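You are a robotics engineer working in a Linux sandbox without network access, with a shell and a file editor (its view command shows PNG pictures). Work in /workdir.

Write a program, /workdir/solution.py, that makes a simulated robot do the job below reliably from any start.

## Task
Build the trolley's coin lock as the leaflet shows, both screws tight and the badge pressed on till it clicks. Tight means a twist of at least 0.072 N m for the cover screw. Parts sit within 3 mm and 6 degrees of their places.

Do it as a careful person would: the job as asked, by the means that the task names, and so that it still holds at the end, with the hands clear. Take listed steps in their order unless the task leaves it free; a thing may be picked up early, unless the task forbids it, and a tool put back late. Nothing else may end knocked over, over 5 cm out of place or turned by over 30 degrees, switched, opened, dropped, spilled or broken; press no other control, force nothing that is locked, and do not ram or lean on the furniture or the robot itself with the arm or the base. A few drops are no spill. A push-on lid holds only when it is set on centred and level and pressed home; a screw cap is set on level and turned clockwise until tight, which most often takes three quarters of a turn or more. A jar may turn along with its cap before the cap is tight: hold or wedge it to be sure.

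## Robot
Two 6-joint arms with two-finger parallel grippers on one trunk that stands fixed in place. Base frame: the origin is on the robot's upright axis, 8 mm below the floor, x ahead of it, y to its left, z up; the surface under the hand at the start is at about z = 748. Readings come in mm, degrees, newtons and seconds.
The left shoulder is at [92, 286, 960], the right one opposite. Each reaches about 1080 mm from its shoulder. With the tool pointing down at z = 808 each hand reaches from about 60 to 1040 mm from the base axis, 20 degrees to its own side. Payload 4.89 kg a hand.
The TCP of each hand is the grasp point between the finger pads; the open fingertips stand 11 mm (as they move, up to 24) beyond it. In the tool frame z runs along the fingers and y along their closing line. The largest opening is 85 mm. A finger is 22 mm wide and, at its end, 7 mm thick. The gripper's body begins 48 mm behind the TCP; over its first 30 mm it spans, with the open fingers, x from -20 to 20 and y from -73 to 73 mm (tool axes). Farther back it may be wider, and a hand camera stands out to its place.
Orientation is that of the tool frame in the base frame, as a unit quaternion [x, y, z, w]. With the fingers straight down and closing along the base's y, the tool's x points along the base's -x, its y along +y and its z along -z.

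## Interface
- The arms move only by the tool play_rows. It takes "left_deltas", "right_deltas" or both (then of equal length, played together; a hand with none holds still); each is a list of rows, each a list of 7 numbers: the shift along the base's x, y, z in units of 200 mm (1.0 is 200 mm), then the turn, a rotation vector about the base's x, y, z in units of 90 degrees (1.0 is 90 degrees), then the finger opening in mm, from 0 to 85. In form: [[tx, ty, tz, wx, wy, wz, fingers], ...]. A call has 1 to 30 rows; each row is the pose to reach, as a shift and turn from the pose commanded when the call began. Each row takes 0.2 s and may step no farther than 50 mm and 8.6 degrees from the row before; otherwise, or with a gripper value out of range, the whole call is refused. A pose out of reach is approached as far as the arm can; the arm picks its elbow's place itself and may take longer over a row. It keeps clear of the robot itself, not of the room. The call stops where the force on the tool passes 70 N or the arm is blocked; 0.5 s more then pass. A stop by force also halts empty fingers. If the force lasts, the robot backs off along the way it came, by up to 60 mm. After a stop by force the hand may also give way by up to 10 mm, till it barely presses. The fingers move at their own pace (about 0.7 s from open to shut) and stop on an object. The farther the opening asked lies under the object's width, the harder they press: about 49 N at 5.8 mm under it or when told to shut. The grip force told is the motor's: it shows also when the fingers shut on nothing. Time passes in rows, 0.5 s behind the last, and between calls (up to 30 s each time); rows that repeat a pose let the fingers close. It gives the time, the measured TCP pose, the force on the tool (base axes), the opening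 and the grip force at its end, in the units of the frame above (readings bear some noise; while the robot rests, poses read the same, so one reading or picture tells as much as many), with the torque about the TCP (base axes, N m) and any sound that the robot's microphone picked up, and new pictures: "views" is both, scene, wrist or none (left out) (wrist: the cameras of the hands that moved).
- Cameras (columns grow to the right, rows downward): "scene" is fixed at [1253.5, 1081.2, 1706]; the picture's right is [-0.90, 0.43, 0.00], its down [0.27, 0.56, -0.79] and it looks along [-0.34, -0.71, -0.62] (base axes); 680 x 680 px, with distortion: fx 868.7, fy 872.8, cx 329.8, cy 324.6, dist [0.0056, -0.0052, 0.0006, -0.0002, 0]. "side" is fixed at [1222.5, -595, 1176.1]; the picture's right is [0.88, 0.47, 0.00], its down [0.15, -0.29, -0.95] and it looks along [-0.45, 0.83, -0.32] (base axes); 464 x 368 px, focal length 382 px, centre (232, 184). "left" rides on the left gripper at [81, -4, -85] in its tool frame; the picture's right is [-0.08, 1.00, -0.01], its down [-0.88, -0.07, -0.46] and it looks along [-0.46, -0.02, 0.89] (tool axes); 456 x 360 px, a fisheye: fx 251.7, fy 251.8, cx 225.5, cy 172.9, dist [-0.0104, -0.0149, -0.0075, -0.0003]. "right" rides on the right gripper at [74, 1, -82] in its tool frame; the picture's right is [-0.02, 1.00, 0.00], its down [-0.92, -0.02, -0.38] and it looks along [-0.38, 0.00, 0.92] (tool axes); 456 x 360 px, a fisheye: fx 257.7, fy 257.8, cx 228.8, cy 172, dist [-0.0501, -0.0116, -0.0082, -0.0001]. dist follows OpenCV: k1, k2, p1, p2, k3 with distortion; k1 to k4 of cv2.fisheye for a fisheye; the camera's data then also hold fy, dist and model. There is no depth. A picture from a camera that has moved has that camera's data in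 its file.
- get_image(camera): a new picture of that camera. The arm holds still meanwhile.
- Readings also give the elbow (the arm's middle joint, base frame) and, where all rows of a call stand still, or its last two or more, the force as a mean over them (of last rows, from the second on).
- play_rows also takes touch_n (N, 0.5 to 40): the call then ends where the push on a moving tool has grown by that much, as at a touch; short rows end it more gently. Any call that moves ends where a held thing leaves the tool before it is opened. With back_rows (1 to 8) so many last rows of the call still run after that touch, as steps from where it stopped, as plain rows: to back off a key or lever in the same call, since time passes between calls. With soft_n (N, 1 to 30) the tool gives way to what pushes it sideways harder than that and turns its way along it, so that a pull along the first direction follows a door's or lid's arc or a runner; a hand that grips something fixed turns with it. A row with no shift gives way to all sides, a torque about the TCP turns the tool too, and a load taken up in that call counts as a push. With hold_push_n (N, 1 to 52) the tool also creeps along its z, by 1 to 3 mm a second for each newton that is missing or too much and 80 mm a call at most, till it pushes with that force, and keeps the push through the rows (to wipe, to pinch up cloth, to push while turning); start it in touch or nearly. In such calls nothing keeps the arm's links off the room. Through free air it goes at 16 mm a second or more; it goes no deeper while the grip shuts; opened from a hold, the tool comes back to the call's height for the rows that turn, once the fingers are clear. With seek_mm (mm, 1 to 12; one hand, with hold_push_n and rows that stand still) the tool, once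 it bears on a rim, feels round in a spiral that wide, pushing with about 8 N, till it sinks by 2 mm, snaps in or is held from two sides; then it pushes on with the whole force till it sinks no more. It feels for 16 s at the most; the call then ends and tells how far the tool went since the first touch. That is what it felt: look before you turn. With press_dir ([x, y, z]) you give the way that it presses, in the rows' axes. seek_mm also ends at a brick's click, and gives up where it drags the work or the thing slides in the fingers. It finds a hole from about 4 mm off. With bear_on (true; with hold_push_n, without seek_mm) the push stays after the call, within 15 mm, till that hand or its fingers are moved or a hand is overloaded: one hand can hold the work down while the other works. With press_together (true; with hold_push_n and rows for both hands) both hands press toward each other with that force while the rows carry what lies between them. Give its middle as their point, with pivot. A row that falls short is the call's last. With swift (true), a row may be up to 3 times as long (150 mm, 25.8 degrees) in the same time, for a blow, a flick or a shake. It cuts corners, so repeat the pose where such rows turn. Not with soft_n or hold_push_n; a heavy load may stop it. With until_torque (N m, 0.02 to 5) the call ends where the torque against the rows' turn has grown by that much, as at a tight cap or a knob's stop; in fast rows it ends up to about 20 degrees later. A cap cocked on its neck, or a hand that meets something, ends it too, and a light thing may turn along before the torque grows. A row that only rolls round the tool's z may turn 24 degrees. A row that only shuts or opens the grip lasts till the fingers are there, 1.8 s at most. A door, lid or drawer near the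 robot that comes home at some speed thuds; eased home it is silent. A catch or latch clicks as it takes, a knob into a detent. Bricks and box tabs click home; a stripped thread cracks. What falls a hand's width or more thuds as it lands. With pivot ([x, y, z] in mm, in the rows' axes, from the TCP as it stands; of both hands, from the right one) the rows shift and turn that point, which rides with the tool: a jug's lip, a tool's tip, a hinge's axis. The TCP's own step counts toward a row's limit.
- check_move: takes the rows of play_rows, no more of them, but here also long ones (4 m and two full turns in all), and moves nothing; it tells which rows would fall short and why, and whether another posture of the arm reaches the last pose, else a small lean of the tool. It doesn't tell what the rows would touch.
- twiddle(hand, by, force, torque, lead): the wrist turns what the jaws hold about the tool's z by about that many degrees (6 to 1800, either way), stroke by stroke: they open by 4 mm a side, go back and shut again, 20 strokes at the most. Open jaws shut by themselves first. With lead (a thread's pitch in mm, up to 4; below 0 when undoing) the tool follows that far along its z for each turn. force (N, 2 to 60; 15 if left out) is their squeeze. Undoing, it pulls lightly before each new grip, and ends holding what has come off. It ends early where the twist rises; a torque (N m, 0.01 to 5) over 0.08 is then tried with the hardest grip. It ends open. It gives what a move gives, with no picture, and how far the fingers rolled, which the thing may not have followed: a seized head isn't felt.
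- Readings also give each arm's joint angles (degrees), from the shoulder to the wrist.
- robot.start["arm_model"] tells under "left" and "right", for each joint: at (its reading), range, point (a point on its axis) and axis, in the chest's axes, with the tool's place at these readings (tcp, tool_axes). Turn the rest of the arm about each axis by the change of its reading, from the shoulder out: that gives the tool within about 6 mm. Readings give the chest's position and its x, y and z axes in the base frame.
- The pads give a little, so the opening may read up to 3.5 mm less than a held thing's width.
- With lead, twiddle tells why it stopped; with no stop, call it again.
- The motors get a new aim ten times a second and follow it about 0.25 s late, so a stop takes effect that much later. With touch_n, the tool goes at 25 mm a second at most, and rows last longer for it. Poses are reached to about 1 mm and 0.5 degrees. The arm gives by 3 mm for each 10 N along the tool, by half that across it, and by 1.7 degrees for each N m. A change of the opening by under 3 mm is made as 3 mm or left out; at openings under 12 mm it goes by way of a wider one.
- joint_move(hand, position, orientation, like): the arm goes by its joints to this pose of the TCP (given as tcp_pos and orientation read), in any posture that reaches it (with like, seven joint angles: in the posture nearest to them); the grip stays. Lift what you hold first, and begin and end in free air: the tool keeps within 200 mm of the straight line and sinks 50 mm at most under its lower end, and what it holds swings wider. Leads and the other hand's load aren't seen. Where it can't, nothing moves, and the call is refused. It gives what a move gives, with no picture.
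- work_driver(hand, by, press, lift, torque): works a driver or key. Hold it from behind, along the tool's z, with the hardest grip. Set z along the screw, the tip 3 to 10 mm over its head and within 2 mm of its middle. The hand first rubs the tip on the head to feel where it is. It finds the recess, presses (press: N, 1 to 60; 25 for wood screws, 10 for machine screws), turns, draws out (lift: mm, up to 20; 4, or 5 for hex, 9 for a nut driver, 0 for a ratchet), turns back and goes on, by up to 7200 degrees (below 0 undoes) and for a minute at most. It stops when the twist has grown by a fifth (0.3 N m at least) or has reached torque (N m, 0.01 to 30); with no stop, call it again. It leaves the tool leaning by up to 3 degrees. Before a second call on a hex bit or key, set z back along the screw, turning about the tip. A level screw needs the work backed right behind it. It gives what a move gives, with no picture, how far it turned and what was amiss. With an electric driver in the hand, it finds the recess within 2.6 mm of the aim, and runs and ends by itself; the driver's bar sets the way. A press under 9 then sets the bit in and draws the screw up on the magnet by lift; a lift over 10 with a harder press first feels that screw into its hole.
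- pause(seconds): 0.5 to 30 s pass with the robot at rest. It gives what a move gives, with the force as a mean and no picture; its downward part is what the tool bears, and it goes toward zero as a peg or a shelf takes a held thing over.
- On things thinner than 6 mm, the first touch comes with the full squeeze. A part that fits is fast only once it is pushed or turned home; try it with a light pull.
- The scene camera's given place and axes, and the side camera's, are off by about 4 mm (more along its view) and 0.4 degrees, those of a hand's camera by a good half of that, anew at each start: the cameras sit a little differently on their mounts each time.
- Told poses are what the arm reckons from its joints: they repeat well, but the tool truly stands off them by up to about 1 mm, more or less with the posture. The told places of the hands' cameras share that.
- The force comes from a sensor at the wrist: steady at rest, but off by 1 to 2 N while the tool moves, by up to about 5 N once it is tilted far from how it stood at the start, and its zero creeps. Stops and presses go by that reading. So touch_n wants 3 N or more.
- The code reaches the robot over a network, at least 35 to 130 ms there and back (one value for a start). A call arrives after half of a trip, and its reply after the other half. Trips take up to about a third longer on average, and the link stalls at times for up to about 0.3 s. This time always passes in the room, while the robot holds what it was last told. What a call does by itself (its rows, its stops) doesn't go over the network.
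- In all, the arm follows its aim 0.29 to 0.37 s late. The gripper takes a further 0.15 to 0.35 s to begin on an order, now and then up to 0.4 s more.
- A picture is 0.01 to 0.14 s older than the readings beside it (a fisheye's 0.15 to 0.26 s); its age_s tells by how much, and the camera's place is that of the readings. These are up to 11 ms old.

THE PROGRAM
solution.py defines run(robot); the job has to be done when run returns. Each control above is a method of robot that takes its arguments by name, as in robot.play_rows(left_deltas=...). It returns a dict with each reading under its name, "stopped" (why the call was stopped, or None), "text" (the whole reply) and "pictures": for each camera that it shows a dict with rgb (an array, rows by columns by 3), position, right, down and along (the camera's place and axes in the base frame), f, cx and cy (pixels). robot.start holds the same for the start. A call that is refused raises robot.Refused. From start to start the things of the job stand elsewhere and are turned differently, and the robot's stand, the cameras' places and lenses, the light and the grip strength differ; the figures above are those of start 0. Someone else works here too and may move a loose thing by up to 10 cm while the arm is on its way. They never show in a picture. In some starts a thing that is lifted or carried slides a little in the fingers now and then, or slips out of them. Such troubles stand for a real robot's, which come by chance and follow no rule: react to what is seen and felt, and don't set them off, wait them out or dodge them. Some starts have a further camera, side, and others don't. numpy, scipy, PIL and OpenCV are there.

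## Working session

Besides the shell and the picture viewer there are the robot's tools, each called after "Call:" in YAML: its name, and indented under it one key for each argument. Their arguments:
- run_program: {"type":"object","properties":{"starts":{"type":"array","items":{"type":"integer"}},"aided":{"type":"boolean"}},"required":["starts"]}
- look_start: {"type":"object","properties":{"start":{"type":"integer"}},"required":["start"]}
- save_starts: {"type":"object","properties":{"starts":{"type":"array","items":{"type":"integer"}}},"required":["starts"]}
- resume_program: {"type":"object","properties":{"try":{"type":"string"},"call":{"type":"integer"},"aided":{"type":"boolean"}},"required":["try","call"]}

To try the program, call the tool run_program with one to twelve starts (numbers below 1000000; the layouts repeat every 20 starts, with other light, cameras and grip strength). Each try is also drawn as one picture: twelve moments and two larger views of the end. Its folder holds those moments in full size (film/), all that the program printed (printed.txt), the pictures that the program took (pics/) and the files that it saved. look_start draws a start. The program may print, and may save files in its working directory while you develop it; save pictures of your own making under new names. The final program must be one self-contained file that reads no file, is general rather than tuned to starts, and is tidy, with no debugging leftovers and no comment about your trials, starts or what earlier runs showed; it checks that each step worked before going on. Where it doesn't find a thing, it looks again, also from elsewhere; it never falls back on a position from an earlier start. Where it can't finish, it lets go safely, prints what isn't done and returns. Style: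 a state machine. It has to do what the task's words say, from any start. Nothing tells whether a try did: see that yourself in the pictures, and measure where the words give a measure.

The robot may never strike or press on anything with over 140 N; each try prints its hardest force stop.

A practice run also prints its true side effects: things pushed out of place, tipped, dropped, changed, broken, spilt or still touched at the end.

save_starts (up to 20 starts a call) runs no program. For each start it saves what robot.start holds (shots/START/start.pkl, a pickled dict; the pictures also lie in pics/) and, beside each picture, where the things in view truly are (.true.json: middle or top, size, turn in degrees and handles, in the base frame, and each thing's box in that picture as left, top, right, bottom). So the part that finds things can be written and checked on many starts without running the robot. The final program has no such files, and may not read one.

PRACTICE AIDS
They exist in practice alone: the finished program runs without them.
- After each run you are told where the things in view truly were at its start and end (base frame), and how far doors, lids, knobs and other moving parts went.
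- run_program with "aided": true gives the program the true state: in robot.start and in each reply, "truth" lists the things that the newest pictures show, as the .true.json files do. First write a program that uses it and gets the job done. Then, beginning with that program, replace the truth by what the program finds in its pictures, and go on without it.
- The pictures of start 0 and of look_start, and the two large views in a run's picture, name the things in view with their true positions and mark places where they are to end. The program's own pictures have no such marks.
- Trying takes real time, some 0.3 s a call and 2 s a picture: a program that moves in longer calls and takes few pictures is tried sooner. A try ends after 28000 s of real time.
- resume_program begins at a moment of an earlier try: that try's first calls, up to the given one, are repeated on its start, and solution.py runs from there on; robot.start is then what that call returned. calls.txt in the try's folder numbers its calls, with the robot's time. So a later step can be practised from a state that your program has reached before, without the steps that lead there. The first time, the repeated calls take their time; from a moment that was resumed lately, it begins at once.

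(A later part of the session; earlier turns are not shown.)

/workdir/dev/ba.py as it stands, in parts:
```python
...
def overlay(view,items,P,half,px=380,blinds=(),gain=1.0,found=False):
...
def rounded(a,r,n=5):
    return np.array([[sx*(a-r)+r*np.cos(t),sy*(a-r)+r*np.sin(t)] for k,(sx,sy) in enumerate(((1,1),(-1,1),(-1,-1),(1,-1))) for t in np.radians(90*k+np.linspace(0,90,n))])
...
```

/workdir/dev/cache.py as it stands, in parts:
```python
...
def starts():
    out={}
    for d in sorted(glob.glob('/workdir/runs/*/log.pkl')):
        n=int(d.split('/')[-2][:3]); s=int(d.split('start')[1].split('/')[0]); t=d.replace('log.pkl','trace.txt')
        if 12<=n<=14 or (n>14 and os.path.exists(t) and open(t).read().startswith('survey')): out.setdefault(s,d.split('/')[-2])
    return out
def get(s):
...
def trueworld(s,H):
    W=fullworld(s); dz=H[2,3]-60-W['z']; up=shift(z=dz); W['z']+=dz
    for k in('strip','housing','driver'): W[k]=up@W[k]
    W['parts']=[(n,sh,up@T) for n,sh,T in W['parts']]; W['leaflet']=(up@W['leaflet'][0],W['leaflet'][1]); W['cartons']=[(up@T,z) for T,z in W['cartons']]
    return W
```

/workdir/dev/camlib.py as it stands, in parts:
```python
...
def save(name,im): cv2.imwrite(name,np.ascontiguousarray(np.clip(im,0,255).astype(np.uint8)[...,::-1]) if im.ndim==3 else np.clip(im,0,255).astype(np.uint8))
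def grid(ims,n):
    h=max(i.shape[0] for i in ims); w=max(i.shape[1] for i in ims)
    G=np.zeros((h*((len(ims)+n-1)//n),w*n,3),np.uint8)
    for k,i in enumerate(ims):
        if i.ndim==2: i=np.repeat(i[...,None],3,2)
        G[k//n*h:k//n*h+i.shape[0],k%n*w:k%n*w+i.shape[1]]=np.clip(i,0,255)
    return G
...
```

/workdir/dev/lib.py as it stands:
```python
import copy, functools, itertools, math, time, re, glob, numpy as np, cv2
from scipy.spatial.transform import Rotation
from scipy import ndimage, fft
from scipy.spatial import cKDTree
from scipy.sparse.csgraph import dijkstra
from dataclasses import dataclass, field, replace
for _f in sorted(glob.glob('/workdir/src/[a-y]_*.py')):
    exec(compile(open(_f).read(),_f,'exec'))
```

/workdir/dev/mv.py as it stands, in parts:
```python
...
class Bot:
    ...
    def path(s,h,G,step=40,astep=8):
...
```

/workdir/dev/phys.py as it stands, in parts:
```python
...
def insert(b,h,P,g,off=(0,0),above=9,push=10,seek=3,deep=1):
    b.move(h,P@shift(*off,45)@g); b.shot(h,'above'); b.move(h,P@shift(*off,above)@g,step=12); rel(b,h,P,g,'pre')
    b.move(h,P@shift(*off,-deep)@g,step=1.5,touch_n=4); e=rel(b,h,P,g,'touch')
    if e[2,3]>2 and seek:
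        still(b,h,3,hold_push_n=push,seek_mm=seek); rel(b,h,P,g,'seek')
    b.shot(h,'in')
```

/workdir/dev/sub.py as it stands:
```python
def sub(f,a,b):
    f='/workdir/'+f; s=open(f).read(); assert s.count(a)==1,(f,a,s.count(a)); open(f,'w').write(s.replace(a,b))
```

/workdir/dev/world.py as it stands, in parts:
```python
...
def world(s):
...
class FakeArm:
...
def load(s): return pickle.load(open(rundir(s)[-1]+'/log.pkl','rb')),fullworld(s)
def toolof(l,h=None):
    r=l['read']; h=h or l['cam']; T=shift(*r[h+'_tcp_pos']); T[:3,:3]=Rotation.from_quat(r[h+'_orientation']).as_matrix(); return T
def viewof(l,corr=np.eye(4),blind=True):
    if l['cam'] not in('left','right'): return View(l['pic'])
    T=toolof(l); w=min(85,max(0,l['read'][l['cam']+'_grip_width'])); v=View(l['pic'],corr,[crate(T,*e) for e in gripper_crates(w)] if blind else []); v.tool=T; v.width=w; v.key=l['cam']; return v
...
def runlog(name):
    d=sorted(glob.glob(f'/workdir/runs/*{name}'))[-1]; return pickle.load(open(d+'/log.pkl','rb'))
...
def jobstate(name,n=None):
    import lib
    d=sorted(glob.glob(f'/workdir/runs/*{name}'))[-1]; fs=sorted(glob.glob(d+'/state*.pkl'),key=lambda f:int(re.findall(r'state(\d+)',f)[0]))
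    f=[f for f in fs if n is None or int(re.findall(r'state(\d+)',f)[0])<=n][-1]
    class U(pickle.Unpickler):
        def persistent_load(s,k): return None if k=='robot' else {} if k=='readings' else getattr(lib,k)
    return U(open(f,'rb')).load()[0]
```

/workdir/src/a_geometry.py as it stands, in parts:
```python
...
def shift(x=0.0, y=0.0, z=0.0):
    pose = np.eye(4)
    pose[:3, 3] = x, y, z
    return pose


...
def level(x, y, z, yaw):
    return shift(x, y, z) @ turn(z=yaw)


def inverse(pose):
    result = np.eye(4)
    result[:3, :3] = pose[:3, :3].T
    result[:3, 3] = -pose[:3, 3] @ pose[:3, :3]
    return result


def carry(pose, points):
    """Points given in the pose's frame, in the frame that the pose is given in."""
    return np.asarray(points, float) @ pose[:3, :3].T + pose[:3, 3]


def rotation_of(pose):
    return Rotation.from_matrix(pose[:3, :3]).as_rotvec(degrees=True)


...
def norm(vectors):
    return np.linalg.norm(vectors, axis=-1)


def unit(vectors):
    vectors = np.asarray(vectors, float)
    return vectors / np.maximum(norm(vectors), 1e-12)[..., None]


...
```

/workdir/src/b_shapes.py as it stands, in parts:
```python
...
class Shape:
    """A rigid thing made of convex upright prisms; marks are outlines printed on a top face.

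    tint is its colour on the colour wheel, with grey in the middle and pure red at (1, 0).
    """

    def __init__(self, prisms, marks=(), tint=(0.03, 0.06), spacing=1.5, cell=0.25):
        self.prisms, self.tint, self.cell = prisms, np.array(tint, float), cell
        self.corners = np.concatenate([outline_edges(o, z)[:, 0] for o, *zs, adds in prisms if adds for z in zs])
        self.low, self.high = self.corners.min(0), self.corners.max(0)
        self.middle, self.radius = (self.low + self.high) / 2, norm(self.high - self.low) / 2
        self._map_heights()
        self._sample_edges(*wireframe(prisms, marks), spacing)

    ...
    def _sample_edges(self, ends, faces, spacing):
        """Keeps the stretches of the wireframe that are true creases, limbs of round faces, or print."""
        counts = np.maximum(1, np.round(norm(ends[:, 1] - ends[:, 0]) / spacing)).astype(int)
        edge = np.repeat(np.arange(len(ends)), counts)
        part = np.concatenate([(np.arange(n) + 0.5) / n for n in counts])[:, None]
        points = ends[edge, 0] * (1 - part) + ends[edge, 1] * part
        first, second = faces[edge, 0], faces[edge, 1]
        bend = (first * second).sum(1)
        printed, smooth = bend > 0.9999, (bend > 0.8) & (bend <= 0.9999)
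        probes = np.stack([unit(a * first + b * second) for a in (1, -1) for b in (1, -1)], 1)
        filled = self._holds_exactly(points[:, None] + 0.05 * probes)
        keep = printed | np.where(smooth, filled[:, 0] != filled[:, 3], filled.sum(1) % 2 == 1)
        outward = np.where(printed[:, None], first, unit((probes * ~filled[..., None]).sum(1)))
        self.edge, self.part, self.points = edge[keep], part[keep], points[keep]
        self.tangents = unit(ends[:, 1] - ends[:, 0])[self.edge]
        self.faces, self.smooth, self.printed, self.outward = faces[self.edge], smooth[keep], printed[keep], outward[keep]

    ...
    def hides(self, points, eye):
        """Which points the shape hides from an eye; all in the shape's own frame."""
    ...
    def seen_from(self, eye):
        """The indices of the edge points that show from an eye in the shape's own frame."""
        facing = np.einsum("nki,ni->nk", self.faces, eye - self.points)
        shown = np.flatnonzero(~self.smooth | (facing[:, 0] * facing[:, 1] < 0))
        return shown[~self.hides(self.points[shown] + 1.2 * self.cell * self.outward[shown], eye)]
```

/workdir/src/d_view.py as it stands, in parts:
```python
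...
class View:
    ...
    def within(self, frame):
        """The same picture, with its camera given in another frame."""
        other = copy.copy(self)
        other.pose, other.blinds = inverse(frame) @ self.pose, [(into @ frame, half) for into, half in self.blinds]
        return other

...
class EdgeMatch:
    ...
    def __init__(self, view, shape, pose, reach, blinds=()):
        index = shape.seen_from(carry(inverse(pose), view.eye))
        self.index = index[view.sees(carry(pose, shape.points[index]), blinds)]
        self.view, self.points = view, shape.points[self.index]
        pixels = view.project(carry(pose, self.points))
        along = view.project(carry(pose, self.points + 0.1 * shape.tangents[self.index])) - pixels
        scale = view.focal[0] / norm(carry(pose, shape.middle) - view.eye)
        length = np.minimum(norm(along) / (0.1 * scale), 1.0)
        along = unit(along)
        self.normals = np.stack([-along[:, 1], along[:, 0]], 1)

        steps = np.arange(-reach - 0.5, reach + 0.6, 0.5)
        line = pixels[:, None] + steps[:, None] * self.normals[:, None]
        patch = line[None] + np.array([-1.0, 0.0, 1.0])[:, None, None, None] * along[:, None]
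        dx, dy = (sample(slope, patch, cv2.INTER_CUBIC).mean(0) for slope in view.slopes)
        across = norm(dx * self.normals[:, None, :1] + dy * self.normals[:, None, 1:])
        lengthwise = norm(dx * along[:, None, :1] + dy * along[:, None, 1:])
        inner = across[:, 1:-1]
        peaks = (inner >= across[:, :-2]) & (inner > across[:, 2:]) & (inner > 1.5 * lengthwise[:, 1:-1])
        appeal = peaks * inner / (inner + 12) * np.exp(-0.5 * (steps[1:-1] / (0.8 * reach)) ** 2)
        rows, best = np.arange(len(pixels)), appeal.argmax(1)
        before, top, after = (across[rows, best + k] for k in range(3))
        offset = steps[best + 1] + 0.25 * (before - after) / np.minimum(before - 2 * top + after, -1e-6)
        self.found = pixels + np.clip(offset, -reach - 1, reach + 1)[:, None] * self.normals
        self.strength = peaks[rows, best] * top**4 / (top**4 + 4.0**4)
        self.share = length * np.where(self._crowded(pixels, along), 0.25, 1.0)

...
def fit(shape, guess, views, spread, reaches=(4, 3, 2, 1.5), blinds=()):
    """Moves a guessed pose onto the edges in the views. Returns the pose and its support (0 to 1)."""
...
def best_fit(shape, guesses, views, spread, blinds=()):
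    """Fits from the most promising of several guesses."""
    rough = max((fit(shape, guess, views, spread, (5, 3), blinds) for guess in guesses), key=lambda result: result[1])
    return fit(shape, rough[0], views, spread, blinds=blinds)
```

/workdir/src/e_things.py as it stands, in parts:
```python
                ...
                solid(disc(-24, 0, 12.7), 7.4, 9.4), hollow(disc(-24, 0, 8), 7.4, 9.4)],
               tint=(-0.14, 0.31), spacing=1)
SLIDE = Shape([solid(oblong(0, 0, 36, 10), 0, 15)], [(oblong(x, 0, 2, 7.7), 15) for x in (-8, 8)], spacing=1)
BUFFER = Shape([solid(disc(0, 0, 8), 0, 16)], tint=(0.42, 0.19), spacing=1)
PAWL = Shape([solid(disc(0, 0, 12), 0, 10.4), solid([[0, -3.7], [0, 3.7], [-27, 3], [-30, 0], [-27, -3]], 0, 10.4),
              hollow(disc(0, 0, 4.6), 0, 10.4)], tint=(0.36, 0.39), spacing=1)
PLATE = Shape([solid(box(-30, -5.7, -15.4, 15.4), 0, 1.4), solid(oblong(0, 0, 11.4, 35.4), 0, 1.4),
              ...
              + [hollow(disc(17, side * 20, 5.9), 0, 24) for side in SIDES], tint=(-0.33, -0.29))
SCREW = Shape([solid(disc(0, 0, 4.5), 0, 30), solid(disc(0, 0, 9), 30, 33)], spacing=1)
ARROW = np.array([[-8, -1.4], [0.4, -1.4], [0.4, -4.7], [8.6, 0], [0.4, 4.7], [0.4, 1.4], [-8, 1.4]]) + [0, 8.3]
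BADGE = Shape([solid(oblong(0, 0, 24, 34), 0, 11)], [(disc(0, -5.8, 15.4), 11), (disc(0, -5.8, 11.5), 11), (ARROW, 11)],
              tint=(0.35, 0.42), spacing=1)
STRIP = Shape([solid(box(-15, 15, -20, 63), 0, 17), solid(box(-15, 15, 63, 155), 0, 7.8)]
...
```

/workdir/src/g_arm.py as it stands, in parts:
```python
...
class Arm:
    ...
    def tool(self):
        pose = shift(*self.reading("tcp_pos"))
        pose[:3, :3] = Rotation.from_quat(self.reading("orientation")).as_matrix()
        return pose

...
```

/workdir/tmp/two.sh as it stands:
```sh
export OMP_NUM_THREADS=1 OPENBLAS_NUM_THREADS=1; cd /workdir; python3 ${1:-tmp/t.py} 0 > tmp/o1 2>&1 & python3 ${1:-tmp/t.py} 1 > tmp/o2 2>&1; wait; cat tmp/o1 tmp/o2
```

View /workdir/tmp/a.png

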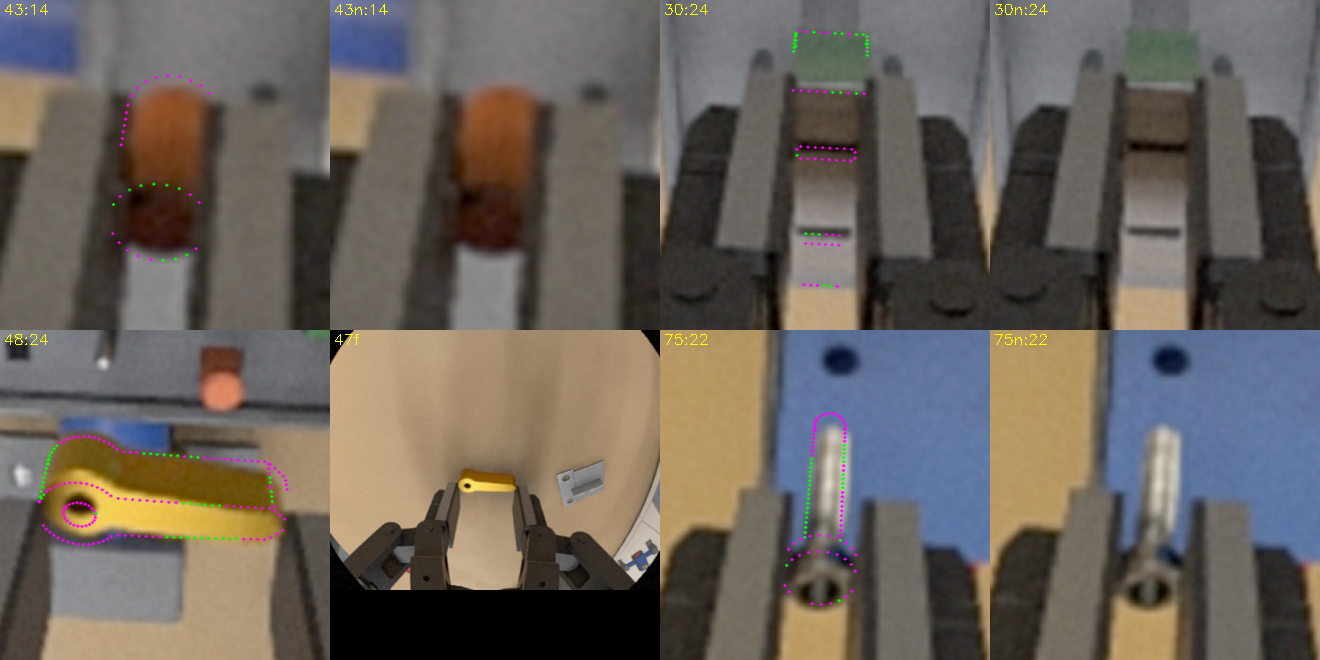

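```bash
cd /workdir && python - <<'E'
import sys; sys.path.insert(0,'dev')
from sub import sub
sub('src/b_shapes.py','''    tint is its colour on the colour wheel, with grey in the middle and pure red at (1, 0).
''','''    tint is its colour on the colour wheel, with grey in the middle and pure red at (1, 0),
    and bevel the radius to which its edges are rounded.
''')
sub('src/b_shapes.py','''spacing=1.5, cell=0.25):
        self.prisms, self.tint, self.cell = prisms, np.array(tint, float), cell''','''bevel=0.0, spacing=1.5, cell=0.25):
        self.prisms, self.tint, self.bevel, self.cell = prisms, np.array(tint, float), bevel, cell''')
sub('src/b_shapes.py','''        self.edge, self.part, self.points = edge[keep], part[keep], points[keep]
''','''        self.edge, self.part, self.points = edge[keep], part[keep], points[keep]
        self.rounded = ((filled.sum(1) == 1) & (bend < 0.5))[keep]
''')
sub('src/b_shapes.py','''        return shown[~self.hides(self.points[shown] + 1.2 * self.cell * self.outward[shown], eye)]
''','''        return shown[~self.hides(self.points[shown] + 1.2 * self.cell * self.outward[shown], eye)]

    def as_seen(self, index, eye):
        """Where these edge points show from an eye, once the edges are rounded."""
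        points, outward = self.points[index], self.outward[index]
        limb = unit(np.cross(self.tangents[index], eye - points))
        lean = (limb * outward).sum(1, keepdims=True)
        normals = np.where(np.abs(lean) > math.sqrt(0.5), np.sign(lean) * limb, outward)
        return points + self.bevel * self.rounded[index, None] * (normals - math.sqrt(2) * outward)
''')
sub('src/d_view.py','''        index = shape.seen_from(carry(inverse(pose), view.eye))
''','''        eye = carry(inverse(pose), view.eye)
        index = shape.seen_from(eye)
''')
sub('src/d_view.py','view, shape.points[self.index]','view, shape.as_seen(self.index, eye)')
E
cat >> dev/world.py <<'E'
def episodes(names):
    "per grasp: dict(kind shape name, views: first, second, reference, later load views) from traced runs"
    import lib
    for name in names:
        d=sorted(glob.glob(f'/workdir/runs/*{name}'))[-1]; L=runlog(name); FI=pickle.load(open(d+'/fits.pkl','rb')); j=jobstate(name); C={a.hand:a.correction for a in j.hands.arms}
        for f in FI:
            i=f['view']
            if f['what']=='load' and L[i-1]['tag'].split()[0] in('approach','fetch_driver'):
                vs=[viewof(l,C[l['cam']]) for l in L[i-3:i+1]]
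                for v,l in zip(vs,L[i-3:i+1]): v.truth=l['read'].get('truth')
                yield dict(run=name,idx=i,shape=f['shape'],views=vs,in_hand=inverse(vs[-1].tool)@f['pose'],bench=j.bench)
E
cat > tmp/t.py <<'E'
import sys; sys.path.insert(0,'/workdir/dev')
from world import *
import lib
np.set_printoptions(suppress=True,precision=2,linewidth=200)
EP=list(episodes(['019_start45','023_start63','023_start64','023_start66','016_start42','022_start45']))
for n in ['ANCHOR','SLIDE','BUFFER','PAWL','PLATE','DRAWER','COVER','SCREW','BADGE','DRIVER'][int(sys.argv[1])::2]:
    sh=getattr(lib,n); E=[e for e in EP if e['shape']==n]; print(n,len(E))
    for r in (0,.5,1,1.5,2,3):
        sh.bevel=r; R=[]
        for e in E:
            a,b,c,d=e['views']; P=c.tool@e['in_hand']; bl=e['bench'].furniture
            T,s1=fit(sh,P,[a,b],(3,3,.7,.01,.01,3),blinds=bl); U,s2=fit(sh,e['in_hand'],[d.within(d.tool)],(1,.5,1,.01,.01,2)); R.append([s1,s2,(T-P)[2,3],*(U-e['in_hand'])[:3,3]])
        print('  ',r,np.median(R,0))
E
sh tmp/two.sh
```

```text
ANCHOR 6
   0 [ 0.76  0.53 -0.24  0.26 -0.16 -0.25]
   0.5 [ 0.74  0.55  0.01 -0.04 -0.14 -0.09]
   1 [ 0.73  0.56  0.12 -0.1   0.05 -0.01]
   1.5 [ 0.7   0.55  0.29  0.03  0.06 -0.11]
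   2 [ 0.65  0.51  0.42  0.08  0.02 -0.33]
   3 [ 0.55  0.44  0.07  0.09 -0.01 -0.59]
BUFFER 9
   0 [ 0.65  0.53  0.04 -0.11  0.21  0.14]
   0.5 [ 0.68  0.54 -0.39 -0.07  0.26  0.04]
   1 [ 0.7   0.55 -0.32 -0.24  0.08 -0.12]
   1.5 [ 0.71  0.56 -0.13 -0.34  0.08 -0.2 ]
   2 [ 0.7   0.49  0.05 -0.13  0.02 -0.22]
   3 [ 0.65  0.49  0.23  0.05 -0.08 -0.04]
PLATE 3
   0 [ 0.81  0.62  0.1   0.03  0.31 -0.71]
   0.5 [ 0.82  0.6   0.61 -0.01  0.39 -0.65]
   1 [ 0.81  0.55  0.98 -0.07  0.3  -0.36]
   1.5 [ 0.75  0.54  1.19 -0.02  0.3  -0.26]
   2 [ 0.76  0.6   0.99  0.14  0.79 -0.05]
   3 [ 0.65  0.54 -0.2   0.42  0.69 -0.23]
COVER 4
   0 [ 0.81  0.68  0.1  -0.04  0.01 -0.35]
   0.5 [ 0.8   0.69  0.44  0.12  0.01 -0.66]
   1 [ 0.78  0.69  0.79  0.31 -0.   -1.  ]
   1.5 [ 0.76  0.69  1.17  0.56 -0.04 -1.41]
   2 [ 0.75  0.66  1.57  0.7  -0.04 -1.82]
   3 [ 0.7   0.61  2.4   0.96  0.01 -2.47]
BADGE 4
   0 [ 0.89  0.87 -0.08 -0.99 -0.02  0.74]
   0.5 [ 0.9   0.89  0.03 -0.53 -0.03  0.19]
   1 [ 0.9   0.89  0.2  -0.16 -0.04 -0.15]
   1.5 [ 0.89  0.86  0.29  0.16 -0.04 -0.79]
   2 [ 0.86  0.81  0.32  0.48 -0.03 -1.23]
   3 [ 0.8   0.68  0.26  0.24 -0.03 -0.67]
SLIDE 7
   0 [ 0.78  0.69 -0.55 -0.35 -0.03  0.7 ]
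   0.5 [ 0.81  0.69 -0.29 -0.18 -0.03  0.53]
   1 [ 0.83  0.7  -0.16 -0.15 -0.    0.49]
   1.5 [ 0.83  0.67 -0.13 -0.05  0.03  0.18]
   2 [ 0.82  0.64 -0.11  0.17  0.03  0.02]
   3 [ 0.76  0.57  0.04  0.38 -0.05 -0.  ]
PAWL 8
   0 [ 0.79  0.8  -0.15 -0.3   0.11  0.61]
   0.5 [ 0.79  0.77 -0.08  0.12  0.18 -0.01]
   1 [ 0.77  0.69 -0.06  0.54  0.2  -0.47]
   1.5 [ 0.73  0.59 -0.21  0.65  0.21 -0.75]
   2 [ 0.68  0.48 -0.59  0.59  0.2  -0.54]
   3 [ 0.61  0.38 -1.26  0.37  0.04 -0.17]
DRAWER 5
   0 [ 0.8   0.76  0.05  0.13 -0.06  0.15]
   0.5 [ 0.79  0.73  0.32  0.44 -0.03 -0.37]
   1 [ 0.76  0.7   0.58  0.71 -0.02 -1.05]
   1.5 [ 0.73  0.67  0.78  0.84 -0.03 -1.46]
   2 [ 0.7   0.62  0.97  0.97 -0.05 -1.7 ]
   3 [ 0.63  0.54  1.21  1.28 -0.12 -1.86]
SCREW 6
   0 [ 0.74  0.5  -0.32 -0.42 -0.01  0.09]
   0.5 [ 0.75  0.51 -0.16 -0.34 -0.09  0.05]
   1 [ 0.7   0.52 -0.08 -0.35 -0.    0.01]
   1.5 [ 0.7   0.55 -0.04 -0.61  0.01 -0.33]
   2 [ 0.7   0.58 -0.01 -0.52  0.02 -0.58]
   3 [ 0.69  0.58  0.11 -0.29  0.02 -0.25]
DRIVER 6
   0 [ 0.45  0.69 -0.26  0.05  0.01 -0.25]
   0.5 [ 0.45  0.68 -0.23  0.1   0.02 -0.21]
   1 [ 0.45  0.67 -0.22  0.15  0.02 -0.03]
   1.5 [ 0.44  0.66 -0.13  0.2  -0.    0.23]
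   2 [ 0.45  0.64 -0.04  0.23  0.03  0.36]
   3 [ 0.43  0.62 -0.02  0.27  0.1   0.7 ]
```

```bash
cd /workdir && python - <<'E'
import sys; sys.path.insert(0,'dev')
from sub import sub
f='src/e_things.py'
sub(f,'tint=(-0.14, 0.31), spacing','tint=(-0.14, 0.31), bevel=0.7, spacing')
sub(f,'for x in (-8, 8)], spacing','for x in (-8, 8)], bevel=1.2, spacing')
sub(f,'(0.42, 0.19), spacing','(0.42, 0.19), bevel=1.5, spacing')
sub(f,'(0.36, 0.39), spacing','(0.36, 0.39), bevel=0.3, spacing')
sub(f,'30, 33)], spacing','30, 33)], bevel=1, spacing')
sub(f,'(0.35, 0.42), spacing','(0.35, 0.42), bevel=0.7, spacing')
E
for r in 015_start42 016_start42 017_start42 018_start42; do echo == $r; grep -B6 -A6 "left the tool" runs/$r/trace.txt | cut -c1-200 | head -16; done; python - <<'E'
import sys; sys.path.insert(0,'/workdir/dev')
from world import *
S=set()
for n in ['019_start45','023_start63','023_start64','023_start66']:
    for l in runlog(n):
        S|={k for k in l['read']}
print(S)
E
grep -rh "stopped\|went" runs/00[4-9]*/printed.txt runs/01[01]*/printed.txt | sed 's/[-0-9.]\+/N/g' | cut -c1-250 | sort | uniq -c | sort -rn | head
```

```text
== 015_start42
  #28 confirm locking slide 0.91  (0.1,-1.2,-0.4)(0,0,0)
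  #29 confirm locking slide 0.82  (1.0,-0.1,0)(0,0,-0.3)
  #29 confirm locking slide 0.84  (-1.1,0.1,1.7)(0,0,0.1)
  take left cost 0 stance [795  -8 762  27   0   0] (-7, 0, 11.5)
  w 10.0/10 F 48.3 (-0.2,0,0.1)
seat locking slide call 91 t 230
    > stopped in row 4 (left hand): the held thing left the tool
  TROUBLE the left arm was stopped (stopped in row 4 (left hand): the held thing left the tool; the commanded pose is now the measured one)
recover locking slide call 92 t 232
seat locking slide call 93 t 234
  #30 load w2.4 0.05(0,0,0)(0,0,0) 0.26(-1.6,-0.6,-1.5)(0.2,-12.7,-0.6)
  TROUBLE the locking slide in the fingers wasn't found
recover locking slide call 95 t 237
seat locking slide call 96 t 239
== 016_start42
== 017_start42
== 018_start42
{'stopped in row 4 (right hand)', 'right_tcp_pos', 'stopped in row 3 (left hand)', 'goal', 'tag', 'chest position', 'the left tool went since the first touch', 'stopped in row 17 (left hand)', 'right_orientation', 'stopped in row 21 (left hand)', 'right_joint angles', 'stopped in row 7 (right hand)', 'turned', 'the left forearm leant on something, up to 13 N', 'left_finger_force', 'stopped in row 8 (right hand)', 'stopped in row 8 (left hand)', 'left_grip_width', 'right_mean force', 'stopped in row 15 (right hand)', 'left_wrist_torque', 'left_orientation', 'right_grip_width', 'the left forearm leant on something, up to 8 N', "right joints allow a turn about the tool's z of", 'right_force', 'stopped in row 3 (right hand)', 'right_finger_force', 'left_tcp_pos', 'heard', 'right_wrist_torque', 'stopped in row 5 (left hand)', "left joints allow a turn about the tool's z of", 'left_joint angles', 'stopped in row 7 (left hand)', 'left_elbow', 'chest axes', 'stopped in row 18 (left hand)', 'n', 'taken', 'left_force', 'time_s', 'stopped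 in row 13 (left hand)', 'stopped', 'stopped in row 15 (left hand)', 'right_elbow', 'the right tool went since the first touch', 'stopped in row 4 (left hand)', 'stopped in row 9 (left hand)', 'truth', 'left_mean force', 'the left forearm leant on something, up to 7 N', 'stopped in row 6 (left hand)'}
      3 stopped stopped in row N (left hand): the force on the tool changed by as much as was asked; the commanded pose now lies on the row's line, as far along as the tool got
      3 stopped stopped in row N (left hand): the arm was blocked (forearm on something outside); the commanded pose is now the measured one
      3    > stopped in row N (left hand): the force on the tool changed by as much as was asked; the commanded pose now lies on the row's line, as far along as the tool got
      3    > stopped in row N (left hand): the arm was blocked (forearm on something outside); the commanded pose is now the measured one
      2    stopped: stopped in row N (left hand): it sank and bears again, or is held from two sides; the commanded pose is now the measured one
      2    > the left tool went since the first touch: [N, N, N]
      2    > stopped in row N (left hand): the force on the tool changed by as much as was asked
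      2    > stopped in row N (left hand): the arm was blocked (forearm on something outside)
      2    > stopped in row N (left hand): it sank and bears again, or is held from two sides; the commanded pose is now the measured one
      1 stopped stopped in row N (right hand): the force on the tool changed by as much as was asked; the commanded pose now lies on the row's line, as far along as the tool gotgrep: runs/017_start42/trace.txt: No such file or directory
grep: runs/018_start42/trace.txt: No such file or directory
```

```bash
cd /workdir
cat > tmp/t.py <<'E'
import sys; sys.path.insert(0,'/workdir/dev')
from world import *
import lib
np.set_printoptions(suppress=True,precision=1,linewidth=200,sign=' ',floatmode='fixed')
EP=list(episodes(['019_start45','023_start63','023_start64','023_start66']))
for n in ['ANCHOR','SLIDE','BUFFER','PAWL','PLATE','DRAWER','COVER','SCREW','BADGE'][int(sys.argv[1])::2]:
    sh=getattr(lib,n); E=[e for e in EP if e['shape']==n]; print(n)
    for e in E:
        a,b,c,d=e['views']; P=e['in_hand']; out=[]
        F=level(*c.tool[:3,3],np.degrees(np.arctan2(c.tool[1,1],c.tool[0,1]))-90); G=inverse(c.tool)@F; Q=inverse(G)@P
        for v in (c,d):
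            w=v.within(v.tool@G); U,s=best_fit(sh,[shift(z=-z)@Q for z in ((0,) if v is c else (0,2.5,5))],[w],(.15,.15,2,.3,2,2))
            out.append((np.r_[carry(U,sh.middle)-carry(Q,sh.middle),rotation_of(U@inverse(Q))],s))
        print('  ',e['run'][-2:],e['idx'],out[0][0],f'{out[0][1]:.2f} {out[1][1]:.2f}',out[1][0]-out[0][0])
E
sh tmp/two.sh
```

```text
ANCHOR
   45 23 [ 0.0 -0.0 -0.7  0.0 -2.9  0.6] 0.72 0.53 [ 0.0  0.1  1.3 -0.1  2.1 -2.2]
   63 20 [ 0.0  0.1 -0.1 -0.1 -1.0 -0.1] 0.61 0.54 [ 0.0 -0.3  0.2  0.1  0.1  0.9]
   63 25 [ 0.1  0.1  0.2  0.0 -3.0  0.5] 0.65 0.54 [-0.1  0.0 -2.8 -0.0 -2.0 -2.0]
   64 20 [-0.0  0.2 -0.9 -0.0 -3.0  0.0] 0.71 0.69 [ 0.1  0.0 -0.1  0.0 -0.8  1.0]
   66 20 [ 0.0  0.3 -1.3 -0.0 -2.7 -0.4] 0.69 0.57 [-0.0 -0.3  0.8  0.0  3.4  0.6]
BUFFER
   45 33 [ 0.0 -0.0  1.3  0.1 -2.3  0.1] 0.48 0.45 [ 0.0  0.0  0.5 -0.0  0.1 -0.0]
   45 38 [ 0.0  0.0 -0.4  0.0 -5.2  0.1] 0.50 0.66 [-0.0 -0.1 -1.3  0.1  3.0 -0.0]
   63 41 [ 0.0 -0.1  3.2  0.0 -2.4 -0.0] 0.61 0.76 [-0.0 -0.0 -3.1 -0.1 -0.7 -0.1]
   63 46 [ 0.0  0.0  0.5 -0.1 -3.9 -0.2] 0.55 0.71 [ 0.0 -0.1 -0.4  0.0  1.2  0.1]
   64 30 [ 0.0  0.0  2.8  0.1 -1.8  0.2] 0.51 0.61 [-0.0  0.0 -1.8 -0.1  4.8 -0.3]
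   64 35 [ 0.1 -0.2  1.2 -0.0 -5.9 -0.2] 0.42 0.47 [-0.0  0.1  0.5 -0.1  7.0 -0.0]
   66 38 [ 0.0  0.0  2.9  0.0 -2.1  0.1] 0.44 0.39 [ 0.0  0.2 -1.5  0.0  0.8  0.2]
   66 43 [ 0.0  0.1  0.4  0.0 -3.0  0.1] 0.48 0.59 [ 0.0  0.2 -0.0  0.0  0.7  0.1]
PLATE
   45 53 [ 0.0 -0.0  0.7  0.0 -1.1  0.6] 0.61 0.57 [-0.1  0.0 -0.6 -0.0  0.8 -0.8]
   63 61 [-0.0  0.0  0.1  0.0  1.6 -0.1] 0.61 0.64 [-0.0  0.1  0.6 -0.0 -1.2 -0.3]
   64 50 [ 0.1  0.1 -0.3 -0.0  1.0 -0.4] 0.68 0.60 [-0.1  0.1  1.6 -0.0 -0.1 -0.9]
COVER
   45 63 [-0.6 -0.2  0.3  0.1 -0.0  0.0] 0.85 0.83 [ 0.4  0.3  0.2 -0.1  0.1 -0.2]
   63 81 [-0.1 -0.0  0.4  0.1 -0.3 -0.4] 0.71 0.70 [ 0.2  0.1  0.0 -0.0 -0.1 -0.1]
   64 60 [ 0.3 -0.3  0.2  0.1 -0.2 -0.3] 0.69 0.67 [ 0.0  0.3  0.1 -0.0 -0.1 -0.1]
   64 65 [ 0.1  0.1  0.1  0.0  0.5  0.1] 0.72 0.69 [-0.2 -0.2  0.2  0.1  0.2 -0.0]
BADGE
   63 110 [ 0.1  0.3  0.2 -0.0  1.3 -0.1] 0.93 0.94 [-0.1 -0.3  0.3  0.1 -1.0  0.1]
   64 98 [-0.1  0.1  0.5 -0.0  1.1  0.6] 0.93 0.88 [-0.0  0.0 -0.6  0.0 -0.4 -0.2]
   64 103 [ 0.1  0.0  0.2  0.1 -0.1 -0.1] 0.82 0.84 [ 0.0 -0.3  0.1 -0.0  0.3  0.2]
SLIDE
   45 28 [-0.0  0.0 -0.3 -0.0  0.7  0.5] 0.71 0.69 [ 0.1  0.0  0.3 -0.1 -0.1 -2.1]
   63 31 [-0.0 -0.1 -0.3 -0.0 -0.6 -0.4] 0.55 0.78 [ 0.1 -0.4  0.6  0.2 -0.4  0.2]
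   63 36 [-0.0  0.0 -0.1  0.0  1.3 -0.5] 0.70 0.67 [ 0.1  0.0 -0.2 -0.0  0.3  0.3]
   64 25 [ 0.0  0.0  0.1 -0.1  1.1 -2.1] 0.64 0.67 [-0.0  0.1 -1.1  0.0  0.6  0.5]
   66 25 [-0.2 -0.0  2.5 -0.0 -2.0  0.0] 0.83 0.80 [-0.1  0.0  0.1 -0.0 -0.8  0.0]
   66 30 [ 0.0 -0.0 -1.0 -0.0  0.5  0.7] 0.80 0.73 [ 0.0  0.1 -0.6 -0.1  0.4 -3.2]
PAWL
   45 43 [ 0.1 -0.1 -0.3  0.1 -2.1 -0.7] 0.79 0.80 [ 0.0  0.2 -0.4  0.1  1.3  0.1]
   45 48 [ 0.1  0.3  0.1 -0.0  0.6  0.1] 0.82 0.78 [-0.1 -0.2 -0.3 -0.0  1.3 -0.2]
   63 51 [ 0.2  0.4 -0.3  0.0  0.9  0.1] 0.75 0.70 [-0.2 -0.4 -0.0  0.1 -1.9  0.3]
   63 56 [ 0.1  0.4  0.3 -0.1 -1.6 -0.6] 0.74 0.72 [-0.1 -0.2 -0.4  0.0  1.0  0.6]
   64 40 [ 0.1  0.2  0.0  0.1 -1.0  0.1] 0.81 0.85 [ 0.1  0.1  0.4 -0.0  1.0  0.1]
   64 45 [ 0.1  0.1 -0.4 -0.0  1.1  0.5] 0.82 0.85 [-0.1  0.0  0.1 -0.0  1.2 -0.0]
   66 48 [ 0.4  0.3 -0.8  0.0  0.2 -0.2] 0.81 0.80 [-0.1 -0.1  0.2  0.3 -2.4 -6.4]
   66 52 [-0.1 -0.2  1.3  0.0 -3.0 -0.1] 0.65 0.70 [ 0.0  0.2 -0.1  0.1  2.5  0.0]
DRAWER
   45 58 [-0.0 -0.0  0.4  0.1 -0.3 -0.3] 0.79 0.76 [-0.1 -0.1 -0.3 -0.0  0.3 -0.0]
   63 66 [-0.2 -0.5 -1.7  0.2  2.0  1.2] 0.46 0.43 [-0.0 -0.1  1.2  0.1  0.9  0.0]
   63 71 [ 0.1 -0.2 -0.0  0.4  0.3 -0.6] 0.83 0.75 [ 0.1  0.2  0.4 -0.2  0.2 -0.5]
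   63 76 [ 0.1 -0.1 -0.1 -0.0  0.2 -0.4] 0.75 0.67 [ 0.1 -0.2  0.2  0.1 -0.2  0.2]
   64 55 [ 0.1 -0.2  0.7  0.0  0.0  0.2] 0.80 0.82 [-0.0  0.1 -0.3 -0.1 -0.6 -0.2]
SCREW
   45 68 [ 0.0  0.1 -0.4  0.0 -2.2  0.1] 0.40 0.59 [ 0.0 -0.1 -0.2  0.3  0.0  0.3]
   45 73 [ 0.0  0.3  1.0 -0.0 -5.3 -0.0] 0.40 0.34 [-0.0 -0.2 -1.9 -0.1  6.0 -0.1]
   63 86 [ 0.0 -0.1  0.2 -0.1  0.8 -0.1] 0.35 0.77 [ 0.0 -0.0  0.9 -0.0 -2.8 -0.2]
   63 91 [-0.0  0.2  0.3  0.0  0.7  0.0] 0.34 0.70 [ 0.0 -0.2  1.1 -0.2 -2.4 -0.3]
   64 70 [-0.0 -0.3 -1.2  0.1  4.6 -0.2] 0.36 0.66 [ 0.0  0.3  2.4  0.2 -6.9  0.6]
   64 75 [-0.0 -0.2 -1.0  0.2  7.4 -0.5] 0.36 0.62 [ 0.0  0.6  3.1  0.2 -9.4  1.1]
```

```bash
cd /workdir && cat > tmp/u.py <<'E'
import sys; sys.path.insert(0,'/workdir/dev')
from world import *
np.set_printoptions(suppress=True,precision=1,linewidth=200,sign=' ',floatmode='fixed')
ims=[]
for name,st,idx in (('022_start45','019_start45',(4,6,10)),('023_start63',0,(97,99,103)),('023_start64',0,(85,87)),('024_start63','023_start63',(4,6))):
    L=runlog(name); j=jobstate(st or name); C=j.hands.arms[0].correction; FI=pickle.load(open(f'runs/{name}/fits.pkl','rb'))
    for i in idx:
        v=viewof(L[i],C); f=[f for f in FI if f['view']<=i and f['what']=='load'][-1]; P=inverse(toolof(L[f['view']]))@f['pose']
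        U,s=fit(DRIVER,P,[v.within(v.tool)],(2,2,2,1,1,1)); U,s=fit(DRIVER,U,[v.within(v.tool)],(2,2,2,1,1,1)); T=L[i]['read']['truth']
        tip=[t['pivot'] for t in T if 'shaft' in t['name']]; body=[t for t in T if t['name']=='electric cross screwdriver'][0]
        sc=min([t['centre'] for t in T if t['name']=='cover screw'] or [[0,0,0]],key=lambda c:norm((v.tool@U)[:3,3]-c))
        print(name,i,f'{s:.2f}','used',P[:3,3],'fit',U[:3,3],'true',carry(inverse(v.tool),tip[0]) if tip else None,'top',round(body['foot_top_z'][1]-(v.tool@U)[2,3],1),'screw',carry(inverse(v.tool),np.add(sc,[0,0,16]))[:2])
        if i==idx[1]: ims+=[overlay(v,[(DRIVER,v.tool@U)],carry(v.tool@U,[0,0,175]),58,px=330,gain=1.4),overlay(v,[],carry(v.tool@U,[0,0,20]),25,px=330,gain=1.4)]
save('tmp/a.png',grid(ims,4))
E
python tmp/u.py
```

```text
022_start45 4 0.68 used [ -0.6   0.0 186.3] fit [   0.3    2.9  184.7] true [   1.1    3.6  184.5] top 220.2 screw [ -59.7 -293.0]
022_start45 6 0.68 used [ -0.6   0.0 186.3] fit [ -0.1   3.3 184.5] true [   1.2    3.3  184.6] top 220.9 screw [ -7.9 -35.6]
022_start45 10 0.71 used [ -0.6  -0.0 186.3] fit [ -0.4   3.2 184.4] true [   1.0    4.0  184.5] top 220.9 screw [-2.0  0.0]
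023_start63 97 0.69 used [  0.9  -0.7 184.1] fit [  1.0  -0.7 183.9] true [  3.3  -0.0 184.6] top 219.3 screw [ -54.9 -298.0]
023_start63 99 0.72 used [  0.9  -1.1 184.2] fit [  0.9  -1.1 184.1] true [  3.0  -0.7 184.9] top 220.2 screw [ 2.9 -1.7]
023_start63 103 0.74 used [  6.2  -1.0 180.7] fit [  6.0  -0.9 180.5] true [  2.4  -0.6 185.5] top 215.1 screw [ 3.5 -1.6]
023_start64 85 0.70 used [  24.1    4.7  182.4] fit [  24.0    4.9  182.1] true [  23.7    4.9  184.4] top 218.8 screw [-111.1 -267.3]
023_start64 87 0.69 used [  22.9    4.9  183.4] fit [  22.9    4.9  183.3] true [  23.8    5.9  184.7] top 218.5 screw [ 25.1   6.0]
024_start63 4 0.70 used [ -0.4  -0.2 183.2] fit [ -0.5  -0.1 183.3] true [   1.3    0.2  183.1] top 220.2 screw [-152.1 -159.6]
024_start63 6 0.68 used [ -0.0  -0.1 183.4] fit [ -1.0  -0.0 184.0] true [   1.6    0.0  183.2] top 220.8 screw [-0.5 -1.9]
```

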